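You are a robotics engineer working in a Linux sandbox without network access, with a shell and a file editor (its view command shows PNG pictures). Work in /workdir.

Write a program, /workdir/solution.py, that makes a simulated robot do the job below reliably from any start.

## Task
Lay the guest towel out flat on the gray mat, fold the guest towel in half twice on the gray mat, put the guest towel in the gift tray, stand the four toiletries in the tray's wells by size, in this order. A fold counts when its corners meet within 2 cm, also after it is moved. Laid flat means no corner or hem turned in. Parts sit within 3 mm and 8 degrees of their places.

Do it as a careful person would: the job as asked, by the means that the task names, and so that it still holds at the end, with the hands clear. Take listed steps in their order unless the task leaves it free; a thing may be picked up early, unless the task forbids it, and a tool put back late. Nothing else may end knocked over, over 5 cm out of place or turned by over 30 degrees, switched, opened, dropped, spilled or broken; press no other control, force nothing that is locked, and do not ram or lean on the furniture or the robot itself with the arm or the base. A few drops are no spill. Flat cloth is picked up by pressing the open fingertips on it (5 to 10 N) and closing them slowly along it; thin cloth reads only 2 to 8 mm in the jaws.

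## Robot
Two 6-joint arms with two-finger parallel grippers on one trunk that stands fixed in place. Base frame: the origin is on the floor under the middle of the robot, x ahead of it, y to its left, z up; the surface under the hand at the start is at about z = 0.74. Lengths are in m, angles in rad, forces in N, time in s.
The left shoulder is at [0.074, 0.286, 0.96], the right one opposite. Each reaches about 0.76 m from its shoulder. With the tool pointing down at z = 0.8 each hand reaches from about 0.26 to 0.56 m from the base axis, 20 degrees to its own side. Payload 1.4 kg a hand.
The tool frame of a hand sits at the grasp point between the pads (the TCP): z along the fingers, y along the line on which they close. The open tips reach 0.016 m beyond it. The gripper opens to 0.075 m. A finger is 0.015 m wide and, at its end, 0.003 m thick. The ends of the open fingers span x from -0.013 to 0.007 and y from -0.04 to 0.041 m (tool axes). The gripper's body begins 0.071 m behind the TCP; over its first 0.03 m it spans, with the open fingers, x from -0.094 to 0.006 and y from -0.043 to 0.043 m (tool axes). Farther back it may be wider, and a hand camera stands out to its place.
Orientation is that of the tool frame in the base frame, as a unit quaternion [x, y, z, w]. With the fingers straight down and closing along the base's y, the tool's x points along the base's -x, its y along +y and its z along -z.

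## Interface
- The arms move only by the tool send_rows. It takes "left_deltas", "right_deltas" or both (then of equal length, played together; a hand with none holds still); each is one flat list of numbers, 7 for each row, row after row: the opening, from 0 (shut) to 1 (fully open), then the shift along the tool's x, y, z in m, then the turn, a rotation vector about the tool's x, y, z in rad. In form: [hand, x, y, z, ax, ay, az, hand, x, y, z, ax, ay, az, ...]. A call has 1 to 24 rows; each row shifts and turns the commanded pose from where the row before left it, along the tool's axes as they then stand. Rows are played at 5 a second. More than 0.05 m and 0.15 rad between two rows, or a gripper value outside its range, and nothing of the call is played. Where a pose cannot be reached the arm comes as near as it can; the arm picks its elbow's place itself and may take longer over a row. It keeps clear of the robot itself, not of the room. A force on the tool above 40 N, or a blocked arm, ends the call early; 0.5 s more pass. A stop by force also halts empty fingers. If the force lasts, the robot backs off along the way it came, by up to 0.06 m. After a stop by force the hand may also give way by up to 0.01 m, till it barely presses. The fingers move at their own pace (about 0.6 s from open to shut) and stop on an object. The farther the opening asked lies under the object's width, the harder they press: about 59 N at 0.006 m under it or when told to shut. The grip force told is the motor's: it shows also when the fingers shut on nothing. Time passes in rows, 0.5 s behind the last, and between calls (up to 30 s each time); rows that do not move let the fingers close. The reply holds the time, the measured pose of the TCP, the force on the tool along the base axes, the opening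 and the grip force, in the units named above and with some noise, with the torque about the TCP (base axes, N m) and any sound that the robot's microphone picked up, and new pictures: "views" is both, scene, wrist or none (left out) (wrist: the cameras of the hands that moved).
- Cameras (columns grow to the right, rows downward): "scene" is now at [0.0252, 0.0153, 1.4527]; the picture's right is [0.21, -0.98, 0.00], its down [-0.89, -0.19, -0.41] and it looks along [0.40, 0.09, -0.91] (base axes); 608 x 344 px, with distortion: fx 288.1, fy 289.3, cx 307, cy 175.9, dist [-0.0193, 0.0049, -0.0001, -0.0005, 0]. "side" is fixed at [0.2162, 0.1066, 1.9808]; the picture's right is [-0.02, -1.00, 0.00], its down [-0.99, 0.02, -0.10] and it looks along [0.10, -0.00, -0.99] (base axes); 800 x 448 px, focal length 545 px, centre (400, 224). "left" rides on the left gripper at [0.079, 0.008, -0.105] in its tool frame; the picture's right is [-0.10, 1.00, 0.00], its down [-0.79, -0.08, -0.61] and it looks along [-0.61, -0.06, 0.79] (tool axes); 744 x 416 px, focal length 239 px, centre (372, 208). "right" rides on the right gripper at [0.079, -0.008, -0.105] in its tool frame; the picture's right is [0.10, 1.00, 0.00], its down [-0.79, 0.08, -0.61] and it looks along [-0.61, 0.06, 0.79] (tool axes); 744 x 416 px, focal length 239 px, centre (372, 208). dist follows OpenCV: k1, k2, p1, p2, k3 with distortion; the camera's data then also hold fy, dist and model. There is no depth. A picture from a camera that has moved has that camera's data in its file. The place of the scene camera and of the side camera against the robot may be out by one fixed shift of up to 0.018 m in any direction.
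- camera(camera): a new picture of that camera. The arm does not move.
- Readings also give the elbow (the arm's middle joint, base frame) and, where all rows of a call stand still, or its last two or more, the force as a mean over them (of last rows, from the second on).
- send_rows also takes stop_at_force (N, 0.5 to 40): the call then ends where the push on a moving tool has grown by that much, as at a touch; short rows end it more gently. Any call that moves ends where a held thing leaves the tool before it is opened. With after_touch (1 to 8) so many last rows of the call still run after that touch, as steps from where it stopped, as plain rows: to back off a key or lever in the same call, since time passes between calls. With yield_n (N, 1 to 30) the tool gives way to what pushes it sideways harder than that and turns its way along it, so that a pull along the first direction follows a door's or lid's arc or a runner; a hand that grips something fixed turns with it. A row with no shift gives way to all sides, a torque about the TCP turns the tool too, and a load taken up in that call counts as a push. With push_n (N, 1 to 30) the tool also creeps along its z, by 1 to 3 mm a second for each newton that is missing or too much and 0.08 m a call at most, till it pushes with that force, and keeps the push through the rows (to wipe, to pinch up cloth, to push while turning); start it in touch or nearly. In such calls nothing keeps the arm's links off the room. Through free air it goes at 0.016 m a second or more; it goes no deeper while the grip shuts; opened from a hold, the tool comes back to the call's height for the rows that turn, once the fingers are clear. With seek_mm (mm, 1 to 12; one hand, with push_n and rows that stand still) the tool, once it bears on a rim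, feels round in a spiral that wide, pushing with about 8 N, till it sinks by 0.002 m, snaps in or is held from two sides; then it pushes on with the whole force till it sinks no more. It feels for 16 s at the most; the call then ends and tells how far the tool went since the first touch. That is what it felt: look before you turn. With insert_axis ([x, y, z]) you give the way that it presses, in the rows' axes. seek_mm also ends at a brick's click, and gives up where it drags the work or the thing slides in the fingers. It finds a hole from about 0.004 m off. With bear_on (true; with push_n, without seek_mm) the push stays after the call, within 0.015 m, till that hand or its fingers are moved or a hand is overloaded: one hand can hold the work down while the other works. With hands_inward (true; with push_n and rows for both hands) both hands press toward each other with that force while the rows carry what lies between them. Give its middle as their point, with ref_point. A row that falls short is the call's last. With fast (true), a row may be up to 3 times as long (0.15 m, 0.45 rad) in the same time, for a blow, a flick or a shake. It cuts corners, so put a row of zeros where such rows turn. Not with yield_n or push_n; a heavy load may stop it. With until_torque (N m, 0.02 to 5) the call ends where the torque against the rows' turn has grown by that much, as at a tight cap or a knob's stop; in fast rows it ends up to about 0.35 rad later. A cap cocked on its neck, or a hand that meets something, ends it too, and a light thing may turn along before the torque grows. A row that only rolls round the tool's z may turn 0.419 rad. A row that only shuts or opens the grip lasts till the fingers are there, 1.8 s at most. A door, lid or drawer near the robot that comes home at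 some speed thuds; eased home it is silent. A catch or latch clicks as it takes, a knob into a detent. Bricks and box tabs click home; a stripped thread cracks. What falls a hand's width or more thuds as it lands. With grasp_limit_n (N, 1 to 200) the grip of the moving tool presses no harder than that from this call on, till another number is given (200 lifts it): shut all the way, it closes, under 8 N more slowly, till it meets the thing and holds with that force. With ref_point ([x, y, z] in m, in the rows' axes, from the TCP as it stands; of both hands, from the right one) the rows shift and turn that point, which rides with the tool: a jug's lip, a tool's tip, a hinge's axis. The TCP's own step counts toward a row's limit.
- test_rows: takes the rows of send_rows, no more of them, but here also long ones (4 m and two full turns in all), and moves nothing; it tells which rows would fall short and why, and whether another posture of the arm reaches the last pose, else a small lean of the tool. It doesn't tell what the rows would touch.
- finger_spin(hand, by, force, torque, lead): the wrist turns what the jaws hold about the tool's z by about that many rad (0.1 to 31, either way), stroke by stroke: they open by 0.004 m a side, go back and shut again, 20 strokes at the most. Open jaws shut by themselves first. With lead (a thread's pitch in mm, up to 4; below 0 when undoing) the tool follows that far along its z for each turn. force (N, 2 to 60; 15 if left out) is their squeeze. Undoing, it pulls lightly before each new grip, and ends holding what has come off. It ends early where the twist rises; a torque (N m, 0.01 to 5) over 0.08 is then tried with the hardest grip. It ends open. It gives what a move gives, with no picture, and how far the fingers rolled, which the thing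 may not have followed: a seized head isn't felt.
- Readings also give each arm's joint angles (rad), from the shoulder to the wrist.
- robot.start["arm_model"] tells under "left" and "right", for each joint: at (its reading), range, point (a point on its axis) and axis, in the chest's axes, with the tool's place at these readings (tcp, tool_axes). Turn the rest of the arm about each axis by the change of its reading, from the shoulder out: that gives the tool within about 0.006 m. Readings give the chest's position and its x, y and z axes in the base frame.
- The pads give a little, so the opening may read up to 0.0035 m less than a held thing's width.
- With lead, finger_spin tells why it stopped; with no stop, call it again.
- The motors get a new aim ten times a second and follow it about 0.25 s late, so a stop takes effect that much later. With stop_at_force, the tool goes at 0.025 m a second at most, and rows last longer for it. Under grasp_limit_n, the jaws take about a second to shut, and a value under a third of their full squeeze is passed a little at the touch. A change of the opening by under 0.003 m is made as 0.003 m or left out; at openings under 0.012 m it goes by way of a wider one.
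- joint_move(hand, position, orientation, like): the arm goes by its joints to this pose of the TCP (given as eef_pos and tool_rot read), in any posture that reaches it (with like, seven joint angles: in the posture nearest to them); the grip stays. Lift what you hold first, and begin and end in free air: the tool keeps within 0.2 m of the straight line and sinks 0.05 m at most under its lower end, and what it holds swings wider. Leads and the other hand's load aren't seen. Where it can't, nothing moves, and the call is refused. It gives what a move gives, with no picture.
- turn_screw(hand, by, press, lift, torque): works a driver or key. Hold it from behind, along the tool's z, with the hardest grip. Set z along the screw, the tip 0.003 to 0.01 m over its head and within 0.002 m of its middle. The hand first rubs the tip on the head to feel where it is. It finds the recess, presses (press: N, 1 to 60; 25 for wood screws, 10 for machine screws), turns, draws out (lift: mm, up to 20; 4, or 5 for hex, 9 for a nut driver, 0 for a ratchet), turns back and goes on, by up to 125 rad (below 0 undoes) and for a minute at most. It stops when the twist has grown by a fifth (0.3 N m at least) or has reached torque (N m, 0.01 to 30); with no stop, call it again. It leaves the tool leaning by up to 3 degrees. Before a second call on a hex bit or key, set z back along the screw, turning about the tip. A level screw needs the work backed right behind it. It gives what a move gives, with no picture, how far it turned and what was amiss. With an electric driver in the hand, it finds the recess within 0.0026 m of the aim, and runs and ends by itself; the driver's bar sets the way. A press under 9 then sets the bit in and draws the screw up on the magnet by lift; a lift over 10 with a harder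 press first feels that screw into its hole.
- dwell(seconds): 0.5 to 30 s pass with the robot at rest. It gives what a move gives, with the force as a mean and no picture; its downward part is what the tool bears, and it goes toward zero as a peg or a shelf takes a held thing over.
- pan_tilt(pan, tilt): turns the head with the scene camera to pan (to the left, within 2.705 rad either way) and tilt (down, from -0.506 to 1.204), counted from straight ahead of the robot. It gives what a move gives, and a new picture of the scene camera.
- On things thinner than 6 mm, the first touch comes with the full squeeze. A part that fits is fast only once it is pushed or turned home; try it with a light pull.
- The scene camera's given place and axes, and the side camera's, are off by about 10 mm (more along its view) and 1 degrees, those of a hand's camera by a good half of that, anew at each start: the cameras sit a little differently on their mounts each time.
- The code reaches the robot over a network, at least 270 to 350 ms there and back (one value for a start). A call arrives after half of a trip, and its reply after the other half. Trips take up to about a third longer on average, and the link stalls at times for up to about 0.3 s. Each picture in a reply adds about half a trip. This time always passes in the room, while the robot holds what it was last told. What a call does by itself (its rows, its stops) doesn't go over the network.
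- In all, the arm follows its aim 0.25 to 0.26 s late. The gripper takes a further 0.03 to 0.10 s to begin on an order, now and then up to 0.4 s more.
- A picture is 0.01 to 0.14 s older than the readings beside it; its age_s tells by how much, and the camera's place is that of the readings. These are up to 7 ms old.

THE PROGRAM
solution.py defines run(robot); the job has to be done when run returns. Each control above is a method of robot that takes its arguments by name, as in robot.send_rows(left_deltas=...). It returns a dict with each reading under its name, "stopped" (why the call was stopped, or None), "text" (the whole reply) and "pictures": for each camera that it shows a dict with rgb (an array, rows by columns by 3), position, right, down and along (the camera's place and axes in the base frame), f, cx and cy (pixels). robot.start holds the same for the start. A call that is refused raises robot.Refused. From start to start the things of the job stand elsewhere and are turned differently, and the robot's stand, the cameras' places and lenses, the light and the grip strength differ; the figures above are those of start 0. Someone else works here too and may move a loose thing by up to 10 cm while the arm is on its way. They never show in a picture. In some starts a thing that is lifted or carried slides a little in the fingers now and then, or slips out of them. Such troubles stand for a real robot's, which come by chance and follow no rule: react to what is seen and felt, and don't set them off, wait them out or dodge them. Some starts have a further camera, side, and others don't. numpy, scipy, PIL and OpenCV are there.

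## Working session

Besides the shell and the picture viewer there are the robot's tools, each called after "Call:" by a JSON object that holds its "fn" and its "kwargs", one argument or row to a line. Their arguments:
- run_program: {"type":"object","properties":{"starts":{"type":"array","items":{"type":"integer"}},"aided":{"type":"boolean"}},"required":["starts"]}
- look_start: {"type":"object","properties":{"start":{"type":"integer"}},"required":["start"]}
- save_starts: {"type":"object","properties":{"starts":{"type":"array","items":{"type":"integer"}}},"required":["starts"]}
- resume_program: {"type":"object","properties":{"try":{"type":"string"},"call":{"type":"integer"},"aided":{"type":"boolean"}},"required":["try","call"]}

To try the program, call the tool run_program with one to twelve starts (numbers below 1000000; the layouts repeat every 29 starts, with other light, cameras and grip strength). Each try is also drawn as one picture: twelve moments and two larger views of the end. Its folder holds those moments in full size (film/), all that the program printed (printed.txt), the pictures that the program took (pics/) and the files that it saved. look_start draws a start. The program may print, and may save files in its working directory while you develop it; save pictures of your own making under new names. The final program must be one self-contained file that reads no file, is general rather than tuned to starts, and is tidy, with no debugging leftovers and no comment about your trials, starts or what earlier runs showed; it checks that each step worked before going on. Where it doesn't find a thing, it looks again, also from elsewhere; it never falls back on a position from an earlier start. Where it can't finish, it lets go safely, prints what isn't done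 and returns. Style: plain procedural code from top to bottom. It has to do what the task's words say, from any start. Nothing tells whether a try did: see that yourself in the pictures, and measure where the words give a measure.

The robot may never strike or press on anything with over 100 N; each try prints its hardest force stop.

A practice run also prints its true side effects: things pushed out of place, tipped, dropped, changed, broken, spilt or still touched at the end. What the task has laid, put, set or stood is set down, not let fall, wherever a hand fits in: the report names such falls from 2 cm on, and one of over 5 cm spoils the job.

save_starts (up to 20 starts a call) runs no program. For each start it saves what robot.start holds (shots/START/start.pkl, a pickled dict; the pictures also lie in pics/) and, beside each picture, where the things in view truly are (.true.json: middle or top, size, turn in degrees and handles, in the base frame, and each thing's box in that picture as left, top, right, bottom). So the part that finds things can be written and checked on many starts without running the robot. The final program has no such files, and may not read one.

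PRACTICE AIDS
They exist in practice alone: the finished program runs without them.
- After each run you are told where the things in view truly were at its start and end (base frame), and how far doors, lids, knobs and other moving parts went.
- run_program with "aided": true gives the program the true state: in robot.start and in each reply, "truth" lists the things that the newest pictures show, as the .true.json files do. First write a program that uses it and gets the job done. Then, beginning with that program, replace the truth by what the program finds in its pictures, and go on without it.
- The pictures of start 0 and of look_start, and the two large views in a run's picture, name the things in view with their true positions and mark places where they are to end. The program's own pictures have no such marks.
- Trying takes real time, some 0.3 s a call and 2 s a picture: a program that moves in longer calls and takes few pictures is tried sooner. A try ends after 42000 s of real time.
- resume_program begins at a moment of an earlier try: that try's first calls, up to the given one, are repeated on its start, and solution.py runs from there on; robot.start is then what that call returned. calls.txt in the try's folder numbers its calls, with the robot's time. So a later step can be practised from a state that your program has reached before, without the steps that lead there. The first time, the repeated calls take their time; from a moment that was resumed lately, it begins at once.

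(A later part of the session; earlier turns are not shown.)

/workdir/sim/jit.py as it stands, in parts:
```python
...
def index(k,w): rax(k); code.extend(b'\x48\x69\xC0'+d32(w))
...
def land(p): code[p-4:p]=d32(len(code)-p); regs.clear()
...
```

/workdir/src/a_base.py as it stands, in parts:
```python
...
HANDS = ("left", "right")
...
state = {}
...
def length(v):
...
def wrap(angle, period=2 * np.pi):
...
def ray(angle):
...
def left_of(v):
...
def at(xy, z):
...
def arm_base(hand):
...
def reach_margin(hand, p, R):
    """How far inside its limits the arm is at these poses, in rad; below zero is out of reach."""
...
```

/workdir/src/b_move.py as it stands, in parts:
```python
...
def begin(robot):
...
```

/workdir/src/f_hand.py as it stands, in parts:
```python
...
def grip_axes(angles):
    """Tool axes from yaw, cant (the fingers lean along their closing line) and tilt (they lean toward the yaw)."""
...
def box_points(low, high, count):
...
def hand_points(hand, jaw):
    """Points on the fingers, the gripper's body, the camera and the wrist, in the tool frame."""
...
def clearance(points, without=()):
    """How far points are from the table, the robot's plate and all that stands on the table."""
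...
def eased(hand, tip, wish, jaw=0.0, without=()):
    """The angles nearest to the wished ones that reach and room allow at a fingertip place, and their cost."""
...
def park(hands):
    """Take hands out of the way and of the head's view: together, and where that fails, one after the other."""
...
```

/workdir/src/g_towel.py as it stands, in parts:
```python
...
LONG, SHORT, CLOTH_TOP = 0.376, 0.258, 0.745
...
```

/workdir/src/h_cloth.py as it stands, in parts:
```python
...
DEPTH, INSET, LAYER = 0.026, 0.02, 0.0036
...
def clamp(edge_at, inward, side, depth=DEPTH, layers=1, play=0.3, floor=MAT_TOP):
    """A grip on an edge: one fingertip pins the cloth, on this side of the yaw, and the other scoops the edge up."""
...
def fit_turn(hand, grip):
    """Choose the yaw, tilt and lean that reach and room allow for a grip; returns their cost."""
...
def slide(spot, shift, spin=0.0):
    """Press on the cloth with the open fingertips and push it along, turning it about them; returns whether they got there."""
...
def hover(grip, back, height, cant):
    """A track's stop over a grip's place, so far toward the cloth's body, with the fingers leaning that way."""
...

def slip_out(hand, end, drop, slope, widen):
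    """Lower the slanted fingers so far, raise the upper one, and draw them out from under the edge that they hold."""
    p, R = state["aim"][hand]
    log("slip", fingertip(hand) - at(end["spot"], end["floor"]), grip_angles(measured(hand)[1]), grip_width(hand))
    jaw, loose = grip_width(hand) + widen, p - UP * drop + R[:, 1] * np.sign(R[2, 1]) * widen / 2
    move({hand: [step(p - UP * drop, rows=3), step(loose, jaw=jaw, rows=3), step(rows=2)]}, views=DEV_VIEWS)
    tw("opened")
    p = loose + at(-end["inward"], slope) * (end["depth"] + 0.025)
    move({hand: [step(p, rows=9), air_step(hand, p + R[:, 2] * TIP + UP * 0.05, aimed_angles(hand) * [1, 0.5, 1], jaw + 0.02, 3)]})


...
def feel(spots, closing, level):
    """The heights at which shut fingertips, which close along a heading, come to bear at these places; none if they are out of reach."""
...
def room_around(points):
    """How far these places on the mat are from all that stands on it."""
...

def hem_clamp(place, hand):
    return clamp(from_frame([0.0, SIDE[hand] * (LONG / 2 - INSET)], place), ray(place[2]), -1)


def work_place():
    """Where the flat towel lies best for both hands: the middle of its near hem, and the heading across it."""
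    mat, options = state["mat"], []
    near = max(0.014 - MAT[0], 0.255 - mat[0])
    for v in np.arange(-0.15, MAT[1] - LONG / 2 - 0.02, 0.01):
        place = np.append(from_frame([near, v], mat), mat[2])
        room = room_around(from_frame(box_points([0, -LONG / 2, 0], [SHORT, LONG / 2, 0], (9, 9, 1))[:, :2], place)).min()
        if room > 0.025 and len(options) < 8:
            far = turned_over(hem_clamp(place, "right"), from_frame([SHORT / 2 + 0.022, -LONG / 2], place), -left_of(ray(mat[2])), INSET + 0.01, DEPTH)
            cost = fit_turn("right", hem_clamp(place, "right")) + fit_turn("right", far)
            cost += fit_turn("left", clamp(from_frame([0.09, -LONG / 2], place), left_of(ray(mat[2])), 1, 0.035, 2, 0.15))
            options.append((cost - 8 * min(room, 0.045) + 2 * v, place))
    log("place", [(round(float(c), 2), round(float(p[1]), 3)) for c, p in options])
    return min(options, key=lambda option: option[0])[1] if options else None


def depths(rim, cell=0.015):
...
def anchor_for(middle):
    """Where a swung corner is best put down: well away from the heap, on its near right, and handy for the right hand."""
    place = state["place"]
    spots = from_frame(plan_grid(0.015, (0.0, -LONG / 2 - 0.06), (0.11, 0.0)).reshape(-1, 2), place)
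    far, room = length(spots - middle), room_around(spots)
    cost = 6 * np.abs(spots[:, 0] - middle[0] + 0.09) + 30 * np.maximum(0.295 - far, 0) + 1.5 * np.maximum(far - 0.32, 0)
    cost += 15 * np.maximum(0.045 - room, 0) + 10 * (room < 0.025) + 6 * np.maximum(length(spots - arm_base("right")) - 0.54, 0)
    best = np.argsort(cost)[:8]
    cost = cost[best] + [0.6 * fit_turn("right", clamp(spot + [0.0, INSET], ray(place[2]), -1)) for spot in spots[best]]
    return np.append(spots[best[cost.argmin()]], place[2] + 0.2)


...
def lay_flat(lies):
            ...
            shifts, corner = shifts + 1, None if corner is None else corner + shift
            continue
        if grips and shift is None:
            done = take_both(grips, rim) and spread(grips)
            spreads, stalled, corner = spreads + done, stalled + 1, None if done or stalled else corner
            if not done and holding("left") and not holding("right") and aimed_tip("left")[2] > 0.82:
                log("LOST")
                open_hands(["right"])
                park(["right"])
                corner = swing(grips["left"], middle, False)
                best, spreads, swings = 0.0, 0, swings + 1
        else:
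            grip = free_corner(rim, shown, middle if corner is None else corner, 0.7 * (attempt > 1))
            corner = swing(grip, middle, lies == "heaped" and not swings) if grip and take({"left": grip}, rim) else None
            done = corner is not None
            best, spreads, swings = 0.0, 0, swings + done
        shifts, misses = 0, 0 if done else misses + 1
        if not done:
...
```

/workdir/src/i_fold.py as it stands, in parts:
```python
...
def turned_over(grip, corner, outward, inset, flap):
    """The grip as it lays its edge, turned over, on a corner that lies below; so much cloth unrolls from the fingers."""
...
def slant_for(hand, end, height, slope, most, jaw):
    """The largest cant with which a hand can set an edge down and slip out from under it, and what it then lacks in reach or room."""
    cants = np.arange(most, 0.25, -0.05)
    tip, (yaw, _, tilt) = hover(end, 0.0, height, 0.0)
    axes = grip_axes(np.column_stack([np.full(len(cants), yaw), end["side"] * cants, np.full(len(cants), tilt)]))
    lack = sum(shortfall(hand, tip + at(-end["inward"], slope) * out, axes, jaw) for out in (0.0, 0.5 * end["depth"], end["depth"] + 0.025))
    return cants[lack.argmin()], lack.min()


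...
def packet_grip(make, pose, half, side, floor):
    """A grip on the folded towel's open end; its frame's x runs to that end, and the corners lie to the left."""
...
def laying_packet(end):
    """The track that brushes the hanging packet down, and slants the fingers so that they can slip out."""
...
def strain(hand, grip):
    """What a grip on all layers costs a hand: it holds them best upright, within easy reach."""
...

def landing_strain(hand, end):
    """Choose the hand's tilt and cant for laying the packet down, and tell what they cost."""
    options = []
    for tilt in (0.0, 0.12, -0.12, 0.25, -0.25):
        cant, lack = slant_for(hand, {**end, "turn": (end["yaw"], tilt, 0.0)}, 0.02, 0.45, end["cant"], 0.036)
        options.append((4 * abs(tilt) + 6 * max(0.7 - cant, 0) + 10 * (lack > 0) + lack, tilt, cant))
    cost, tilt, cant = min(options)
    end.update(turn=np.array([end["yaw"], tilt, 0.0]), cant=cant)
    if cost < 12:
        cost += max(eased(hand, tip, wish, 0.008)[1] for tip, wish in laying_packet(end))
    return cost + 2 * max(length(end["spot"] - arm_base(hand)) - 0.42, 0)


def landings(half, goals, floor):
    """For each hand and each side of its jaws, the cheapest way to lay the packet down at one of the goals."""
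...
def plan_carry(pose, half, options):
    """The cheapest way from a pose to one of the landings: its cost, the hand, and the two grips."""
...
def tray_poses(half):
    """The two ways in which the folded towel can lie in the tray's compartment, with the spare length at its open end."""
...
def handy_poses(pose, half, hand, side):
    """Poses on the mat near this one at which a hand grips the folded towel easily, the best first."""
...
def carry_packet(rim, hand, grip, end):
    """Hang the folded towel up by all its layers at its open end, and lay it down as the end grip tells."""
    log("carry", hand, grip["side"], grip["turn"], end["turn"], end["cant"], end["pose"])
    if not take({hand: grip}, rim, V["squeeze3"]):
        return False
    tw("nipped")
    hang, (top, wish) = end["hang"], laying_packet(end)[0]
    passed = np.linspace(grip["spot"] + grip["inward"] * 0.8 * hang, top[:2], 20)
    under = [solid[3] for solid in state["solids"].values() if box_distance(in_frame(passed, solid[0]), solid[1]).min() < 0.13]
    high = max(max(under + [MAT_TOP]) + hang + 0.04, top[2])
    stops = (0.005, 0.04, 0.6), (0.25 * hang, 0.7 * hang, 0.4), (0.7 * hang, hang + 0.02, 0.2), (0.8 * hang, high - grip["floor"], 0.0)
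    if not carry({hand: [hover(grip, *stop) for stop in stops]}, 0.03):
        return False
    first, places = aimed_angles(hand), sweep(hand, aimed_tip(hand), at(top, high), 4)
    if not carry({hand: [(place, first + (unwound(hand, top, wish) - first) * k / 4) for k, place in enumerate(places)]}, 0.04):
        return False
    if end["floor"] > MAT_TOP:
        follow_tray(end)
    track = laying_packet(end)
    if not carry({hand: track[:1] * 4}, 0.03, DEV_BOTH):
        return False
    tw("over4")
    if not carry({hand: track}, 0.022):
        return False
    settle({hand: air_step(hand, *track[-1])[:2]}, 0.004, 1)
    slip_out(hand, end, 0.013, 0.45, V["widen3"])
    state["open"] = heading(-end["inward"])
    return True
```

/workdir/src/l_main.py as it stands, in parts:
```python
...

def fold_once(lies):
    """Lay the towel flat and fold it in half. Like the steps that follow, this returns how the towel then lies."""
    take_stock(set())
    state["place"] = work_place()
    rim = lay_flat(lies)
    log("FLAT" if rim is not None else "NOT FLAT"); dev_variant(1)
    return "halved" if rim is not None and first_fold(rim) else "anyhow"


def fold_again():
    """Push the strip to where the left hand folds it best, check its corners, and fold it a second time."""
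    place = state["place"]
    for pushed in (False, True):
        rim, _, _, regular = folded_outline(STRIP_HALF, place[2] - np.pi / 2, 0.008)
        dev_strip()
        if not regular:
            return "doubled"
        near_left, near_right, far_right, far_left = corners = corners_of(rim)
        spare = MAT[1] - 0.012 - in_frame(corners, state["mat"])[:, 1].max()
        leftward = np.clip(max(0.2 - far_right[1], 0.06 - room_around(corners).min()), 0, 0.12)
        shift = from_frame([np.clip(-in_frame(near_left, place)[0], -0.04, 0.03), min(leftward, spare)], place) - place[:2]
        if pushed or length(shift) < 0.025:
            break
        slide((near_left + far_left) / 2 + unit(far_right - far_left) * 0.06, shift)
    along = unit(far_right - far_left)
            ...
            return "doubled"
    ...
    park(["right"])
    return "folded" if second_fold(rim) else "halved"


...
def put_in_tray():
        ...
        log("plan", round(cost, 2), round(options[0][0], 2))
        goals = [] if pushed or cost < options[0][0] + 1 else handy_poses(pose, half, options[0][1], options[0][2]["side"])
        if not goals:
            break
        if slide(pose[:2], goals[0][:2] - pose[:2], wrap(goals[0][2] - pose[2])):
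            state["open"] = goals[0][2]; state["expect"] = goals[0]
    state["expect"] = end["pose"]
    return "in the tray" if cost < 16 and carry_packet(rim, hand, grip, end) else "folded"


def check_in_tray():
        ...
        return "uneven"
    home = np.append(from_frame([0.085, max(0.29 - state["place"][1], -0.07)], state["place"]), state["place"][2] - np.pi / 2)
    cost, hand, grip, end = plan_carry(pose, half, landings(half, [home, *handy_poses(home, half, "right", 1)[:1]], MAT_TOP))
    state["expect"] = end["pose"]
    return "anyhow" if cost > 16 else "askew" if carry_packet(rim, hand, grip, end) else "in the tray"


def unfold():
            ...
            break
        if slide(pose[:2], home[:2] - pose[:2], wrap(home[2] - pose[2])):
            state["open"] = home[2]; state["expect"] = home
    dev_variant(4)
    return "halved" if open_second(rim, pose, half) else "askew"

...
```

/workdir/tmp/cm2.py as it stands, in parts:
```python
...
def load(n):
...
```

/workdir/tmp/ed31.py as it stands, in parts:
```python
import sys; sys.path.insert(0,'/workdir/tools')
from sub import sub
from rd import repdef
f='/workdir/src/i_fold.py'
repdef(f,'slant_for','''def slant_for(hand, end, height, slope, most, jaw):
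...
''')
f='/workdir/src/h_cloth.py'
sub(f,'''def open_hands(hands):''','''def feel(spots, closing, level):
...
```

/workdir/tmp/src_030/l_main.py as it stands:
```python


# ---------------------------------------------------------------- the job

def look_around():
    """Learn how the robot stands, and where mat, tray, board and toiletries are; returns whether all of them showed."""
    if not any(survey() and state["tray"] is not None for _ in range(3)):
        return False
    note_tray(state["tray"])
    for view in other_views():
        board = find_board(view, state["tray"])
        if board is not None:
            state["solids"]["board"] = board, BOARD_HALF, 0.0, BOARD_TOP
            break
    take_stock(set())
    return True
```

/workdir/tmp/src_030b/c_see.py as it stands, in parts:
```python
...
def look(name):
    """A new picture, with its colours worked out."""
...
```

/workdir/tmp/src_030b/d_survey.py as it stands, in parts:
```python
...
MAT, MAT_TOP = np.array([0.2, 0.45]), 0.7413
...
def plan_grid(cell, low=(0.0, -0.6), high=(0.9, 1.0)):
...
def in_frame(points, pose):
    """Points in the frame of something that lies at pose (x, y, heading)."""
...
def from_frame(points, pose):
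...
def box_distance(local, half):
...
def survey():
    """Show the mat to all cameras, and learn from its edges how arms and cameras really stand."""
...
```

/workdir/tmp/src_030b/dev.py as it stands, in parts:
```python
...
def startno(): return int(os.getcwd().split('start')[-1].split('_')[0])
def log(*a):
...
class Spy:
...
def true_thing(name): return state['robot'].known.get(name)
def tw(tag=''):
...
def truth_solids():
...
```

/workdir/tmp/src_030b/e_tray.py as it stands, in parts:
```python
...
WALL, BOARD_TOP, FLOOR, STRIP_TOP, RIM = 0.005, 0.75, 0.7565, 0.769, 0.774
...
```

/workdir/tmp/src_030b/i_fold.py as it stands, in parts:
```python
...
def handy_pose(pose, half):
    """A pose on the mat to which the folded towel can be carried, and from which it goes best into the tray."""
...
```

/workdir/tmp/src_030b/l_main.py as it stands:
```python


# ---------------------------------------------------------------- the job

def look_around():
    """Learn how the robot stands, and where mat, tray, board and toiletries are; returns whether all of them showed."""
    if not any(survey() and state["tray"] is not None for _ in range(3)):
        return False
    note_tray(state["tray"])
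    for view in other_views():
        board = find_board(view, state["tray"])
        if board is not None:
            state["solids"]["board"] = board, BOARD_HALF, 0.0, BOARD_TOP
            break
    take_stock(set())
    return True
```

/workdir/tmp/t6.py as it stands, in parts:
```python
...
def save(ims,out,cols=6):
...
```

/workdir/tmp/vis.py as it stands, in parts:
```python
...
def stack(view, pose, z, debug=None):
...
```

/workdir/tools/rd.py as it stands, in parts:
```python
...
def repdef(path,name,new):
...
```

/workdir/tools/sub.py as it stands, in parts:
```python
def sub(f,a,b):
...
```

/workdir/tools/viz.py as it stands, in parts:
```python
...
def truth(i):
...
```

```bash
cd /workdir && cat > tmp/ed31b.py <<'EOF'
import sys; sys.path.insert(0,'/workdir/tools')
from sub import sub
from rd import repdef
repdef('/workdir/src/h_cloth.py','work_place','''def work_place():
    """Where the flat towel lies best for both hands: the middle of its near hem, and the heading across it."""
    mat, options = state["mat"], []
    near, edges = max(0.014 - MAT[0], 0.255 - mat[0]), box_points([0, -LONG / 2, 0], [SHORT, LONG / 2, 0], (9, 9, 1))[:, :2]
    places = np.array([np.append(from_frame([near, v], mat), mat[2]) for v in np.arange(-0.15, MAT[1] - LONG / 2 - 0.02, 0.01)])
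    rooms = np.array([room_around(from_frame(edges, place)).min() for place in places])
    for k in np.nonzero(rooms >= min(0.025, rooms.max()))[0][:8]:
        place = places[k]
        grip = clamp(from_frame([0.0, INSET - LONG / 2], place), ray(place[2]), -1)
        far = turned_over(grip, from_frame([SHORT / 2 + 0.022, -LONG / 2], place), -left_of(ray(mat[2])), INSET + 0.01, DEPTH)
        cost = fit_turn("right", grip) + fit_turn("right", far)
        cost += fit_turn("left", clamp(from_frame([0.09, -LONG / 2], place), left_of(ray(mat[2])), 1, 0.035, 2, 0.15))
        options.append(cost - 8 * min(rooms[k], 0.045) + 2 * place[1])
    log("place", np.round(options, 2))
    return places[rooms >= min(0.025, rooms.max())][np.argmin(options)]
''')
s=open('/workdir/src/h_cloth.py').read(); a=s.index('def hem_clamp'); b=s.index('def work_place'); open('/workdir/src/h_cloth.py','w').write(s[:a]+s[b:])
sub('/workdir/src/l_main.py','    park(["right"])\n    return "folded"','    return "folded"')
EOF
python3 tmp/ed31b.py
cat > src/x17.py <<'EOF'

DEV_VIEWS,DEV_SCENE,DEV_BOTH=None,None,None
V=dict(limit=6000,end=1000,brush=0.024,thin=0.001,slack=0.004,glide=0.002,flap1=dict(left=0.040,right=0.039),width1=0.134,meet1=0.015,
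       squeeze=5.5,across2=-0.002,short2=0.006,meet2=0.024,rise4=0.0005,
       inset3=0.035,depth3=0.05,cant3=0.75,force3=6.5,drag3=0.01,squeeze3=12,widen3=0.02,meet3=0.0)
COUNT={}
def now(): return state['reply']['time_s']
def fake(): return 'fake' in os.getcwd()
def spent(): return 1.01*(now()>V['end'])
def dev_stop(lies): return False
def dev_strip(): tw('fold1')
def dev_stack(found,corner,axes,cost): tw('peek'); log('stack',None if found is None else (np.round(corner+found[0]@axes,4).tolist(),round(float(found[1]),2)),axes.tolist(),round(cost,2))
def dev_feel(stack,pose,half):
    if stack is None: return
    axes=ray(pose[2]+np.array([0,np.pi/2])); outer=stack[0].max(0)
    spots=from_frame(half,pose)+(outer-np.array([[0.06,0.05],[0.026,0.026],[0.018,0.018],[0.011,0.011]]))@axes
    log('FEEL',np.round((np.array(feel(spots,pose[2]+np.pi/4,FLOOR+0.015))-FLOOR)*1000,1).tolist(),np.round(spots,4).tolist())
    park(HANDS); look('scene'); tw('after feel')
def dev_variant(stage):
    v=startno()//29%12; k=COUNT[stage]=COUNT.get(stage,v-1)+1
    if stage==1: V.update(slack=(0.004,0.012)[k%2],brush=(0.021,0.027)[k//2%2],thin=(0.0005,0.0015)[k//3%2])
    if stage==2: V.update(squeeze=(5.5,12)[(k+v//2)%2])
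    if stage==3: k+=2*(k-v); V.update(depth3=(0.05,0.06)[k%2],force3=(6.5,12)[k//2%2],inset3=(0.03,0.045)[k//4%2],squeeze3=(12,200)[(k+k//2+k//4)%2])
    if stage<4: log(V)
real_look_around,job=look_around,run
def look_around():
    if fake(): survey(); truth_solids(); return True
    ok=real_look_around(); log('survey',ok,state.get('mat'),state.get('tray'),true_thing('gift tray'),state['solids'].get('board')); state['late']=V['end']+150
    return ok
if 'fake' in os.getcwd():
    def take_stock(s): return s
def run(robot):
    if startno()//29%3==0: V['meet3']=1.0
    try: job(Spy(robot))
    except Exception:
        import traceback; log('ERROR',traceback.format_exc()); print(traceback.format_exc()[-300:])
EOF
tools/build.sh a_base b_move c_see d_survey e_tray f_hand g_towel h_cloth i_fold j_things k_wells l_main dev x17 && python3 tools/undef.py
cat > tmp/land.py <<'EOF'
import sys,os,pickle,numpy as np,time
sys.path.insert(0,'/workdir/tools'); sys.path.insert(0,'/workdir'); os.chdir('/workdir/tmp')
import viz, solution as m
m.log=lambda *a:None
for n in map(int,sys.argv[1:]):
    class R: start=pickle.load(open(f'/workdir/shots/{n}/start.pkl','rb')); known=viz.truth(n)
    m.begin(R); m.truth_solids.__globals__['state']['mat']=np.array([*R.known['gray mat_top']['top'][:2],0.0]); m.truth_solids(); m.state['berth']=0.015
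    t=time.time(); pl=m.state['place']=m.work_place(); t1=time.time(); half=m.PACKET_HALF
    pose=np.append(m.from_frame([0.062,max(0.3-pl[1],-0.087)],pl),-np.pi/2)
    op=m.landings(half,m.tray_poses(half),m.FLOOR); t2=time.time(); c,h,g,e=m.plan_carry(pose,half,op)
    s=f"{n:2d} place {pl[:2].round(2)} tray {m.state['tray'].round(2)} best {op[0][0]:.1f} {op[0][1][0]}{op[0][2]['side']:+d} c{op[0][2]['cant']:.2f} t{op[0][2]['turn'][1]:.2f} | plan {c:.1f} {h[0]}{e['side']:+d} c{e['cant']:.2f} hd{m.wrap(e['pose'][2]):.1f}"
    if c>op[0][0]+1:
        gs=m.handy_poses(pose,half,op[0][1],op[0][2]['side']); c,h,g,e=m.plan_carry(gs[0],half,op); s+=f" -> {gs[0].round(2)} {c:.1f} {h[0]}"
    print(s,f"[{t1-t:.1f} {t2-t1:.1f}]")
EOF
python3 tmp/land.py $(seq 0 28)
```

```text
2695 solution.py
undefined {'trouble'} unused {'restore', 'MEET', '__getattr__', 'next_job', 'rec', '__init__', 'note'}
 0 place [0.26 0.25] tray [ 0.4  -0.11 -1.57] best 1.2 r-1 c0.50 t0.00 | plan 2.0 l+1 c0.45 hd-3.1 [0.1 0.1]
 1 place [0.26 0.37] tray [ 0.4   0.01 -1.57] best 1.6 l+1 c0.45 t0.00 | plan 1.7 l+1 c0.45 hd-3.1 [0.3 0.1]
 2 place [0.26 0.33] tray [ 0.45 -0.04 -1.62] best 1.4 r-1 c0.50 t0.00 | plan 1.7 l+1 c0.55 hd3.1 [0.2 0.1]
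 3 place [0.26 0.33] tray [ 0.45 -0.04 -1.52] best 1.3 r-1 c0.60 t0.12 | plan 2.1 l+1 c0.50 hd-3.1 [0.2 0.1]
 4 place [0.26 0.34] tray [ 0.42 -0.    0.03] best 0.1 l-1 c0.75 t0.00 | plan 12.1 r+1 c0.75 hd-1.5 -> [ 0.34  0.28 -1.57] 2.1 r [0.2 0.1]
 5 place [0.26 0.35] tray [ 0.45 -0.   -1.57] best 1.5 r-1 c0.50 t0.00 | plan 1.8 l+1 c0.45 hd-3.1 [0.3 0.1]
 6 place [0.28 0.3 ] tray [ 0.5  -0.06 -1.57] best 1.5 r-1 c0.50 t0.00 | plan 1.8 l+1 c0.50 hd-3.1 [0.2 0.1]
 7 place [0.26 0.25] tray [ 0.4  -0.11 -1.57] best 1.2 r-1 c0.50 t0.00 | plan 2.0 l+1 c0.45 hd-3.1 [0.1 0.1]
 8 place [0.26 0.35] tray [ 0.4  -0.01 -1.57] best 1.3 r-1 c0.50 t0.00 | plan 1.7 l+1 c0.45 hd-3.1 [0.3 0.1]
 9 place [0.26 0.25] tray [ 0.4  -0.11 -1.57] best 1.2 r-1 c0.50 t0.00 | plan 2.3 r-1 c0.50 hd-3.1 -> [ 0.38  0.15 -2.98] 1.5 r [0.1 0.1]
10 place [0.26 0.42] tray [0.47 0.07 3.11] best 0.3 l-1 c0.75 t0.00 | plan 19.3 r+1 c0.75 hd-1.6 -> [ 0.34  0.52 -1.57] 34.4 l [0.4 0.1]
11 place [0.28 0.31] tray [ 0.5  -0.06 -1.57] best 1.8 r-1 c0.45 t0.00 | plan 2.1 l+1 c0.45 hd-3.1 [0.3 0.1]
12 place [0.26 0.37] tray [ 0.4   0.   -1.45] best 1.1 r-1 c0.55 t0.00 | plan 1.1 l+1 c0.55 hd-3.0 [0.3 0.1]
13 place [0.26 0.31] tray [ 0.4  -0.06 -1.57] best 1.3 r-1 c0.50 t0.00 | plan 2.1 l+1 c0.40 hd-3.1 [0.2 0.1]
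14 place [0.26 0.35] tray [ 0.45 -0.01 -1.57] best 1.5 r-1 c0.50 t0.00 | plan 2.3 l+1 c0.45 hd-3.1 [0.3 0.1]
15 place [0.28 0.4 ] tray [ 0.5   0.04 -1.57] best 1.6 r-1 c0.60 t0.12 | plan 13.1 l+1 c0.45 hd-3.1 -> [ 0.42  0.3  -2.98] 2.4 l [0.4 0.1]
16 place [0.26 0.25] tray [ 0.49 -0.1  -3.11] best 0.7 l-1 c0.75 t0.00 | plan 13.3 r+1 c0.75 hd-1.5 -> [ 0.34  0.19 -1.57] 1.9 r [0.1 0.1]
17 place [0.28 0.31] tray [ 0.49 -0.06 -1.57] best 1.5 r-1 c0.50 t0.00 | plan 2.2 l+1 c0.50 hd-3.1 [0.2 0.1]
18 place [0.28 0.39] tray [ 0.51  0.04 -3.02] best 0.4 l-1 c0.75 t0.00 | plan 28.3 r+1 c0.75 hd-1.4 -> [ 0.42  0.41 -2.04] 27.2 l [0.4 0.1]
19 place [0.28 0.32] tray [ 0.49 -0.04 -1.55] best 1.5 r-1 c0.50 t0.00 | plan 2.0 l+1 c0.45 hd-3.1 [0.2 0.1]
20 place [0.28 0.3 ] tray [ 0.5  -0.06 -1.57] best 1.5 r-1 c0.50 t0.00 | plan 1.8 l+1 c0.50 hd-3.1 [0.2 0.1]
21 place [0.28 0.41] tray [ 0.52  0.04 -1.8 ] best 0.8 l-1 c0.75 t-0.12 | plan 1.3 l+1 c0.60 hd2.9 [0.4 0.1]
22 place [0.26 0.28] tray [ 0.53 -0.08 -1.57] best 0.4 r-1 c0.75 t0.00 | plan 0.8 l+1 c0.75 hd-3.1 [0.1 0.1]
23 place [0.26 0.31] tray [ 0.4  -0.06 -1.57] best 1.3 r-1 c0.50 t0.00 | plan 2.0 l+1 c0.50 hd-3.1 [0.2 0.1]
24 place [0.26 0.41] tray [ 0.45  0.05 -1.57] best 1.5 r-1 c0.60 t0.12 | plan 13.0 l+1 c0.50 hd-3.1 -> [ 0.38  0.31 -2.98] 14.1 l [0.5 0.1]
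25 place [0.26 0.42] tray [ 0.45  0.03 -2.71] best 0.2 l-1 c0.75 t0.00 | plan 13.9 l+1 c0.65 hd2.0 -> [ 0.34  0.32 -1.57] 14.3 l [0.4 0.1]
26 place [0.26 0.32] tray [ 0.45 -0.06 -1.57] best 1.4 r-1 c0.50 t0.00 | plan 2.0 l+1 c0.45 hd-3.1 [0.2 0.1]
27 place [0.26 0.35] tray [ 0.45 -0.01 -1.57] best 1.3 r-1 c0.60 t0.12 | plan 2.0 l+1 c0.50 hd-3.1 [0.3 0.1]
28 place [0.26 0.4 ] tray [0.45 0.03 2.93] best 0.3 l-1 c0.75 t0.00 | plan 14.7 r+1 c0.75 hd-1.8 -> [ 0.34  0.34 -1.57] 23.0 r [0.4 0.1]
```

```bash
cd /workdir && grep -h -A4 "op slide" runs/030_*/log.txt | grep -vE "^  #" | head -0; for d in runs/030_*; do grep -vE '^  #' $d/log.txt | grep -E "op slide|after slide|^\[[0-9]+\] lies|^\[[0-9]+\] slide" | cut -c1-150 | grep -A3 "op slide" | grep -v TOWEL; done | head -30
cat > tmp/land2.py <<'EOF'
import sys,os,pickle,numpy as np,time
sys.path.insert(0,'/workdir/tools'); sys.path.insert(0,'/workdir'); os.chdir('/workdir/tmp')
import viz, solution as m
m.log=lambda *a:None
for n in map(int,sys.argv[1:]):
    class R: start=pickle.load(open(f'/workdir/shots/{n}/start.pkl','rb')); known=viz.truth(n)
    m.begin(R); m.state['mat']=np.array([*R.known['gray mat_top']['top'][:2],0.0]); m.truth_solids(); m.state['berth']=0.015
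    print(n,m.state['tray'].round(2),{k[:5]:v[0][:2].round(2).tolist() for k,v in m.state['solids'].items() if v[2]>0})
    for goal in m.tray_poses(m.PACKET_HALF):
      for hand in m.HANDS:
        for side in (1,-1):
            end=m.packet_grip(m.landing,goal,m.PACKET_HALF,side,m.FLOOR); end['turn']=np.array([end['yaw'],0,0]); out=[]
            for cant in (0.75,0.6,0.45):
                tip,ang=m.hover(end,0,0.02,cant); A=m.grip_axes(ang); rs=[];cs=[]
                for o in (0,0.025,0.075):
                    p=tip+m.at(-end['inward'],0.45)*o-A[:,2]*m.TIP; rs.append(m.reach_margin(hand,p,A)); P=p+m.hand_points(hand,0.036)@A.T; c=m.clearance(P); cs.append((c.min(),P[c.argmin()]))
                c,P=min(cs,key=lambda x:x[0]); out.append(f"r{min(rs):+.2f} c{c*1000:+.0f}@{P.round(2)}")
            if min(rs)>-0.2: print('  ',round(m.wrap(goal[2]),1),hand[0],side,*out)
EOF
python3 tmp/land2.py 0 6 5 24
```

```text
[657] op slide [ 0.34    0.2901 -1.5698]
[673] lies [ 0.0012 -0.0125 -0.0777]
[721] lies [-0.0078  0.0103] -0.12792949573436907
[667] op slide [ 0.3399  0.2972 -1.5702]
[683] lies [ 0.0051 -0.0049 -0.046 ]
[729] lies [-0.0376  0.0137] -0.19801047548234063
0 [ 0.4  -0.11 -1.57] {'hand ': [0.23, -0.09], 'bath ': [0.24, -0.0], 'rose ': [0.23, -0.22], 'balm ': [0.23, -0.16]}
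   -3.1 l 1 r+0.75 c-15@[ 0.24 -0.21  0.81] r+0.61 c-1@[ 0.24 -0.21  0.82] r+0.46 c+4@[ 0.25 -0.13  0.82]
   -3.1 r -1 r+0.53 c-14@[ 0.26 -0.01  0.79] r+0.61 c+0@[ 0.26 -0.01  0.81] r+0.69 c+13@[ 0.25 -0.09  0.81]
6 [ 0.5  -0.06 -1.57] {'hand ': [0.33, -0.04], 'bath ': [0.33, 0.04], 'rose ': [0.33, -0.19], 'balm ': [0.33, -0.11]}
   -3.1 l 1 r+0.84 c-11@[ 0.34 -0.1   0.81] r+0.64 c+3@[ 0.34 -0.08  0.81] r+0.42 c+4@[ 0.35 -0.08  0.82]
   -3.1 r 1 r-0.14 c-11@[ 0.34 -0.1   0.81] r-0.15 c+3@[ 0.34 -0.08  0.81] r-0.14 c+4@[ 0.35 -0.08  0.82]
   -3.1 r -1 r+0.89 c-6@[0.36 0.04 0.79] r+1.00 c+0@[0.36 0.04 0.81] r+1.12 c+13@[ 0.35 -0.04  0.81]
5 [ 0.45 -0.   -1.57] {'hand ': [0.28, 0.01], 'bath ': [0.28, 0.09], 'rose ': [0.28, -0.11], 'balm ': [0.28, -0.06]}
   -3.1 l 1 r+0.85 c-15@[ 0.28 -0.1   0.81] r+1.00 c-1@[ 0.29 -0.1   0.82] r+0.99 c+4@[ 0.29 -0.03  0.82]
   -3.1 r -1 r+0.86 c-6@[0.31 0.1  0.79] r+1.00 c+0@[0.31 0.1  0.81] r+1.01 c+13@[0.3  0.01 0.81]
24 [ 0.45  0.05 -1.57] {'hand ': [0.28, 0.07], 'bath ': [0.28, 0.15], 'rose ': [0.28, -0.06], 'balm ': [0.3, -0.02]}
   -3.1 l 1 r+0.82 c-15@[ 0.31 -0.02  0.79] r+0.90 c-8@[ 0.31 -0.02  0.81] r+1.00 c+6@[ 0.32 -0.02  0.82]
   -3.1 r -1 r+0.84 c-5@[0.31 0.15 0.79] r+0.95 c+0@[0.31 0.15 0.81] r+0.75 c+13@[0.3  0.07 0.81]
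```

```bash
cd /workdir && cat > tmp/ed31c.py <<'EOF'
import sys; sys.path.insert(0,'/workdir/tools')
from sub import sub
from rd import repdef
f='/workdir/src/i_fold.py'
repdef(f,'landing_strain','''def landing_strain(hand, end):
    """Choose the hand's tilt and cant for laying the packet down and the slope at which it leaves; tells what they cost."""
    options = []
    for tilt in (0.0, 0.12, -0.12, 0.25, -0.25):
        for slope in (0.45, 0.75, 1.1):
            cant, lack = slant_for(hand, {**end, "turn": (end["yaw"], tilt, 0.0)}, 0.02, slope, end["cant"], 0.036)
            options.append((4 * abs(tilt) + 6 * max(0.72 - cant, 0) + 0.6 * (slope - 0.45) + 10 * (lack > 0) + lack, tilt, cant, slope))
    cost, tilt, cant, slope = min(options)
    end.update(turn=np.array([end["yaw"], tilt, 0.0]), cant=cant, slope=slope)
    if cost < 12:
        cost += max(eased(hand, tip, wish, 0.008)[1] for tip, wish in laying_packet(end))
    return cost + 2 * max(length(end["spot"] - arm_base(hand)) - 0.42, 0)
''')
sub(f,'for out in (0.0, 0.5 * end["depth"], end["depth"] + 0.025))','for out in np.linspace(0, way_out(end, slope), 5))')
sub(f,'slip_out(hand, end, 0.013, 0.45, V["widen3"])','slip_out(hand, end, 0.013, end["slope"], V["widen3"])')
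sub(f,'end["turn"], end["cant"], end["pose"])','end["turn"], end["cant"], end["slope"], end["pose"])')
repdef(f,'handy_poses','''def handy_pose(pose, half, options):
    """A pose on the mat, near this one, from which the folded towel goes best to one of the landings, and what that costs."""
    found = [(np.inf, pose)]
    for turned in -np.array([0.5, 0.65, 0.8, 1.0, 1.15]) * np.pi:
        goals = [np.append(spot, state["place"][2] + turned) for spot in from_frame(plan_grid(0.03, (0.08, -0.16), (0.18, 0.15)).reshape(-1, 2), state["place"])]
        edges = np.array([from_frame(box_points([*-half, 0], [*half, 0], (5, 5, 1))[:, :2], goal) for goal in goals])
        free = (room_around(edges).min(1) > 0.035) & (box_distance(in_frame(edges, state["mat"]), MAT).max(1) < -0.01)
        for cost, hand, end in options[:2]:
            grips = [packet_grip(clamp, goal, half, end["side"], MAT_TOP) for goal in np.array(goals)[free]]
            prices = [3 * max(length(grip["spot"] - arm_base(hand)) - 0.4, 0) + 3 * max(0.3 - grip["spot"][0], 0) + length(grip["pose"][:2] - pose[:2])
                      + 0.1 * abs(wrap(grip["pose"][2] - pose[2])) for grip in grips]
            found += [(cost + prices[k] + strain(hand, grips[k]), grips[k]["pose"]) for k in np.argsort(prices)[:12:3]]
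    log("handy", min(found, key=lambda option: option[0]))
    return min(found, key=lambda option: option[0])[::-1]
''')
f='/workdir/src/h_cloth.py'
sub(f,'def slip_out(','''def way_out(end, slope):
    """How far fingers that rise at a slope have to go back till the edge that they held has slid off."""
    return (end["depth"] + 0.028) / np.hypot(1, slope)


def slip_out(''')
sub(f,'slope) * (end["depth"] + 0.025)','slope) * way_out(end, slope)')
f='/workdir/src/l_main.py'
sub(f,'''        goals = [] if pushed or cost < options[0][0] + 1 else handy_poses(pose, half, options[0][1], options[0][2]["side"])
        if not goals:
            break
        if slide(pose[:2], goals[0][:2] - pose[:2], wrap(goals[0][2] - pose[2])):
            state["open"] = goals[0][2]; state["expect"] = goals[0]
''','''        goal, better = (pose, cost) if pushed or cost < options[0][0] + 0.8 else handy_pose(pose, half, options)
        if better > cost - 0.4:
            break
        push_packet(pose, goal)
''')
sub(f,'''        if slide(pose[:2], home[:2] - pose[:2], wrap(home[2] - pose[2])):
            state["open"] = home[2]; state["expect"] = home
''','''        push_packet(pose, home)
''')
sub(f,'''    place = state["place"]
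    home = np.append(from_frame([0.085, max(0.29 - place[1], -0.07)], place), place[2] - np.pi / 2)
''','''    home = packet_home()
''')
sub(f,'''    home = np.append(from_frame([0.085, max(0.29 - state["place"][1], -0.07)], state["place"]), state["place"][2] - np.pi / 2)
    cost, hand, grip, end = plan_carry(pose, half, landings(half, [home, *handy_poses(home, half, "right", 1)[:1]], MAT_TOP))
''','''    goals = [packet_home() + change for change in ([0, 0, 0], [0.04, 0, -np.pi / 2], [0.04, -0.06, -np.pi / 2])]
    goals = [goal for goal in goals if room_around(goal[:2]) > 0.11] or goals[:1]
    cost, hand, grip, end = plan_carry(pose, half, landings(half, goals, MAT_TOP))
''')
sub(f,'def fold_once(','''def packet_home():
    """The pose at which the left hand opens the second fold best."""
    place = state["place"]
    return np.append(from_frame([0.085, max(0.29 - place[1], -0.07)], place), place[2] - np.pi / 2)


def push_packet(pose, goal):
    if slide(pose[:2], goal[:2] - pose[:2], wrap(goal[2] - pose[2])):
        state["open"] = goal[2]; state["expect"] = goal


def fold_once(''')
f='/workdir/tmp/land.py'
sub(f,'''    if c>op[0][0]+1:
        gs=m.handy_poses(pose,half,op[0][1],op[0][2]['side']); c,h,g,e=m.plan_carry(gs[0],half,op); s+=f" -> {gs[0].round(2)} {c:.1f} {h[0]}"
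    print(s,f"[{t1-t:.1f} {t2-t1:.1f}]")''','''    if c>op[0][0]+0.8:
        goal,b=m.handy_pose(pose,half,op)
        if b<c-0.4: c,h,g,e=m.plan_carry(goal,half,op); s+=f" -> {goal.round(2)} {c:.1f} {h[0]}{e['side']:+d} c{e['cant']:.2f}"
    goals=[m.packet_home()+c for c in ([0,0,0],[0.04,0,-np.pi/2],[0.04,-0.06,-np.pi/2])]; goals=[g for g in goals if m.room_around(g[:2])>0.11]
    b=m.plan_carry(e['pose'],half,m.landings(half,goals,m.MAT_TOP))
    print(s,f"s{e['slope']} back {b[0]:.1f} {b[1][0]} {b[3]['pose'][2]:.1f} [{time.time()-t2:.1f}]")''')
sub(f,'place {pl[:2].round(2)} ','')
EOF
python3 tmp/ed31c.py; tools/build.sh a_base b_move c_see d_survey e_tray f_hand g_towel h_cloth i_fold j_things k_wells l_main dev x17 && python3 tmp/land.py $(seq 0 28)
```

```text
2710 solution.py
 0 tray [ 0.4  -0.11 -1.57] best 1.4 r-1 c0.50 t0.00 | plan 2.1 l+1 c0.45 hd-3.1 s0.45 back 14.9 l -1.6 [1.1]
 1 tray [ 0.4   0.01 -1.57] best 1.6 l+1 c0.50 t0.00 | plan 1.7 l+1 c0.50 hd-3.1 s0.75 back 12.9 r -1.6 [0.8]
 2 tray [ 0.45 -0.04 -1.62] best 1.6 r-1 c0.50 t0.00 | plan 1.6 l+1 c0.55 hd3.1 s0.75 back 14.2 l -1.6 [1.1]
 3 tray [ 0.45 -0.04 -1.52] best 1.4 r-1 c0.60 t0.12 | plan 2.2 l+1 c0.50 hd-3.1 s0.45 back 14.5 l -1.6 [1.4]
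 4 tray [ 0.42 -0.    0.03] best 0.1 l-1 c0.75 t0.00 | plan 12.1 r+1 c0.75 hd-1.5 -> [ 0.4   0.33 -3.61] 0.2 l-1 c0.75 s0.45 back 1.8 l -3.1 [1.5]
 5 tray [ 0.45 -0.   -1.57] best 1.6 r-1 c0.50 t0.00 | plan 1.9 l+1 c0.45 hd-3.1 s0.45 back 14.8 l -1.6 [0.7]
 6 tray [ 0.5  -0.06 -1.57] best 1.6 r-1 c0.50 t0.00 | plan 1.8 l+1 c0.55 hd-3.1 s0.75 back 14.5 l -1.6 [1.0]
 7 tray [ 0.4  -0.11 -1.57] best 1.4 r-1 c0.50 t0.00 | plan 2.1 l+1 c0.45 hd-3.1 s0.45 back 14.9 l -1.6 [1.1]
 8 tray [ 0.4  -0.01 -1.57] best 1.5 r-1 c0.50 t0.00 | plan 1.8 l+1 c0.45 hd-3.1 s0.45 back 14.7 l -1.6 [0.7]
 9 tray [ 0.4  -0.11 -1.57] best 1.4 r-1 c0.50 t0.00 | plan 2.4 r-1 c0.50 hd-3.1 s0.45 back 14.8 l -1.6 [1.4]
10 tray [0.47 0.07 3.11] best 0.3 l-1 c0.75 t0.00 | plan 19.3 r+1 c0.75 hd-1.6 -> [ 0.4   0.35 -3.14] 0.4 l-1 c0.75 s0.45 back 1.5 l -3.1 [1.4]
11 tray [ 0.5  -0.06 -1.57] best 1.6 r-1 c0.50 t0.00 | plan 2.4 l+1 c0.45 hd-3.1 s0.75 back 15.1 l -1.6 [1.2]
12 tray [ 0.4   0.   -1.45] best 0.3 l+1 c0.75 t0.00 | plan 0.4 l+1 c0.75 hd-3.0 s0.75 back 0.1 l -1.6 [0.7]
13 tray [ 0.4  -0.06 -1.57] best 1.4 r-1 c0.50 t0.00 | plan 2.3 l+1 c0.40 hd-3.1 s0.45 back 16.4 l -1.6 [1.4]
14 tray [ 0.45 -0.01 -1.57] best 1.6 r-1 c0.50 t0.00 | plan 2.4 l+1 c0.45 hd-3.1 s0.45 back 18.4 l -1.6 [1.1]
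15 tray [ 0.5   0.04 -1.57] best 1.7 r-1 c0.60 t0.12 | plan 13.2 l+1 c0.45 hd-3.1 -> [ 0.36  0.33 -1.57] 2.0 l+1 c0.45 s0.45 back 14.5 l -1.6 [1.2]
16 tray [ 0.49 -0.1  -3.11] best 0.7 l-1 c0.75 t0.00 | plan 13.3 r+1 c0.75 hd-1.5 -> [ 0.4   0.36 -3.61] 0.8 l-1 c0.75 s0.45 back 2.6 l -3.1 [1.5]
17 tray [ 0.49 -0.06 -1.57] best 1.6 r-1 c0.50 t0.00 | plan 2.4 l+1 c0.50 hd-3.1 s0.45 back 15.4 r -3.1 [1.1]
18 tray [ 0.51  0.04 -3.02] best 0.4 l-1 c0.75 t0.00 | plan 28.5 r+1 c0.75 hd-1.4 -> [ 0.42  0.32 -3.61] 0.5 l-1 c0.75 s0.45 back 1.4 l -3.1 [1.2]
19 tray [ 0.49 -0.04 -1.55] best 1.6 r-1 c0.50 t0.00 | plan 2.3 l+1 c0.45 hd-3.1 s0.75 back 15.1 l -1.6 [1.1]
20 tray [ 0.5  -0.06 -1.57] best 1.6 r-1 c0.50 t0.00 | plan 1.8 l+1 c0.55 hd-3.1 s0.75 back 14.5 l -1.6 [1.0]
21 tray [ 0.52  0.04 -1.8 ] best 0.9 l-1 c0.70 t-0.12 | plan 1.3 l+1 c0.65 hd2.9 s0.75 back 1.5 l -3.1 [0.8]
22 tray [ 0.53 -0.08 -1.57] best 0.4 r-1 c0.75 t0.00 | plan 0.8 l+1 c0.75 hd-3.1 s0.45 back 0.9 l -1.6 [1.2]
23 tray [ 0.4  -0.06 -1.57] best 1.4 r-1 c0.50 t0.00 | plan 2.1 l+1 c0.50 hd-3.1 s0.45 back 14.5 l -1.6 [1.2]
24 tray [ 0.45  0.05 -1.57] best 1.6 r-1 c0.60 t0.12 | plan 13.1 l+1 c0.50 hd-3.1 -> [ 0.34  0.34 -1.57] 1.9 l+1 c0.50 s0.45 back 14.4 l -1.6 [1.4]
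25 tray [ 0.45  0.03 -2.71] best 0.2 l-1 c0.75 t0.00 | plan 15.2 l+1 c0.65 hd2.0 -> [ 0.4   0.38 -3.61] 0.3 l-1 c0.75 s0.45 back 1.6 l -3.1 [1.5]
26 tray [ 0.45 -0.06 -1.57] best 1.2 r-1 c0.65 t0.12 | plan 2.1 l+1 c0.45 hd-3.1 s0.45 back 14.9 l -1.6 [1.7]
27 tray [ 0.45 -0.01 -1.57] best 1.4 r-1 c0.60 t0.12 | plan 2.1 l+1 c0.50 hd-3.1 s0.45 back 14.5 l -1.6 [0.8]
28 tray [0.45 0.03 2.93] best 0.3 l-1 c0.75 t0.00 | plan 14.7 r+1 c0.75 hd-1.8 -> [ 0.4   0.33 -3.61] 0.4 l-1 c0.75 s0.45 back 1.9 l -3.1 [1.5]
```

```bash
cd /workdir && ls runs/030_start2608/film | head -20; python3 - <<'EOF'
from PIL import Image
import glob
fs=sorted(glob.glob('/workdir/runs/030_start2608/film/*'))
print(len(fs),Image.open(fs[0]).size)
a=Image.open('/workdir/start0/pics/000_scene.png'); b=Image.open('/workdir/start0/pics/000_side.png')
im=Image.new('RGB',(1400,700)); im.paste(a.crop((240,130,590,344)).resize((700,428),Image.LANCZOS),(0,0)); im.paste(b.crop((380,130,660,330)).resize((700,500),Image.LANCZOS),(700,0)); im.crop((0,0,1400,500)).save('/workdir/tmp/a.png')
EOF
```

```text
00_0s.png
01_24s.png
02_101s.png
03_161s.png
04_289s.png
05_419s.png
06_546s.png
07_633s.png
08_775s.png
09_885s.png
10_1053s.png
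11_1054s.png
12 (640, 400)
```

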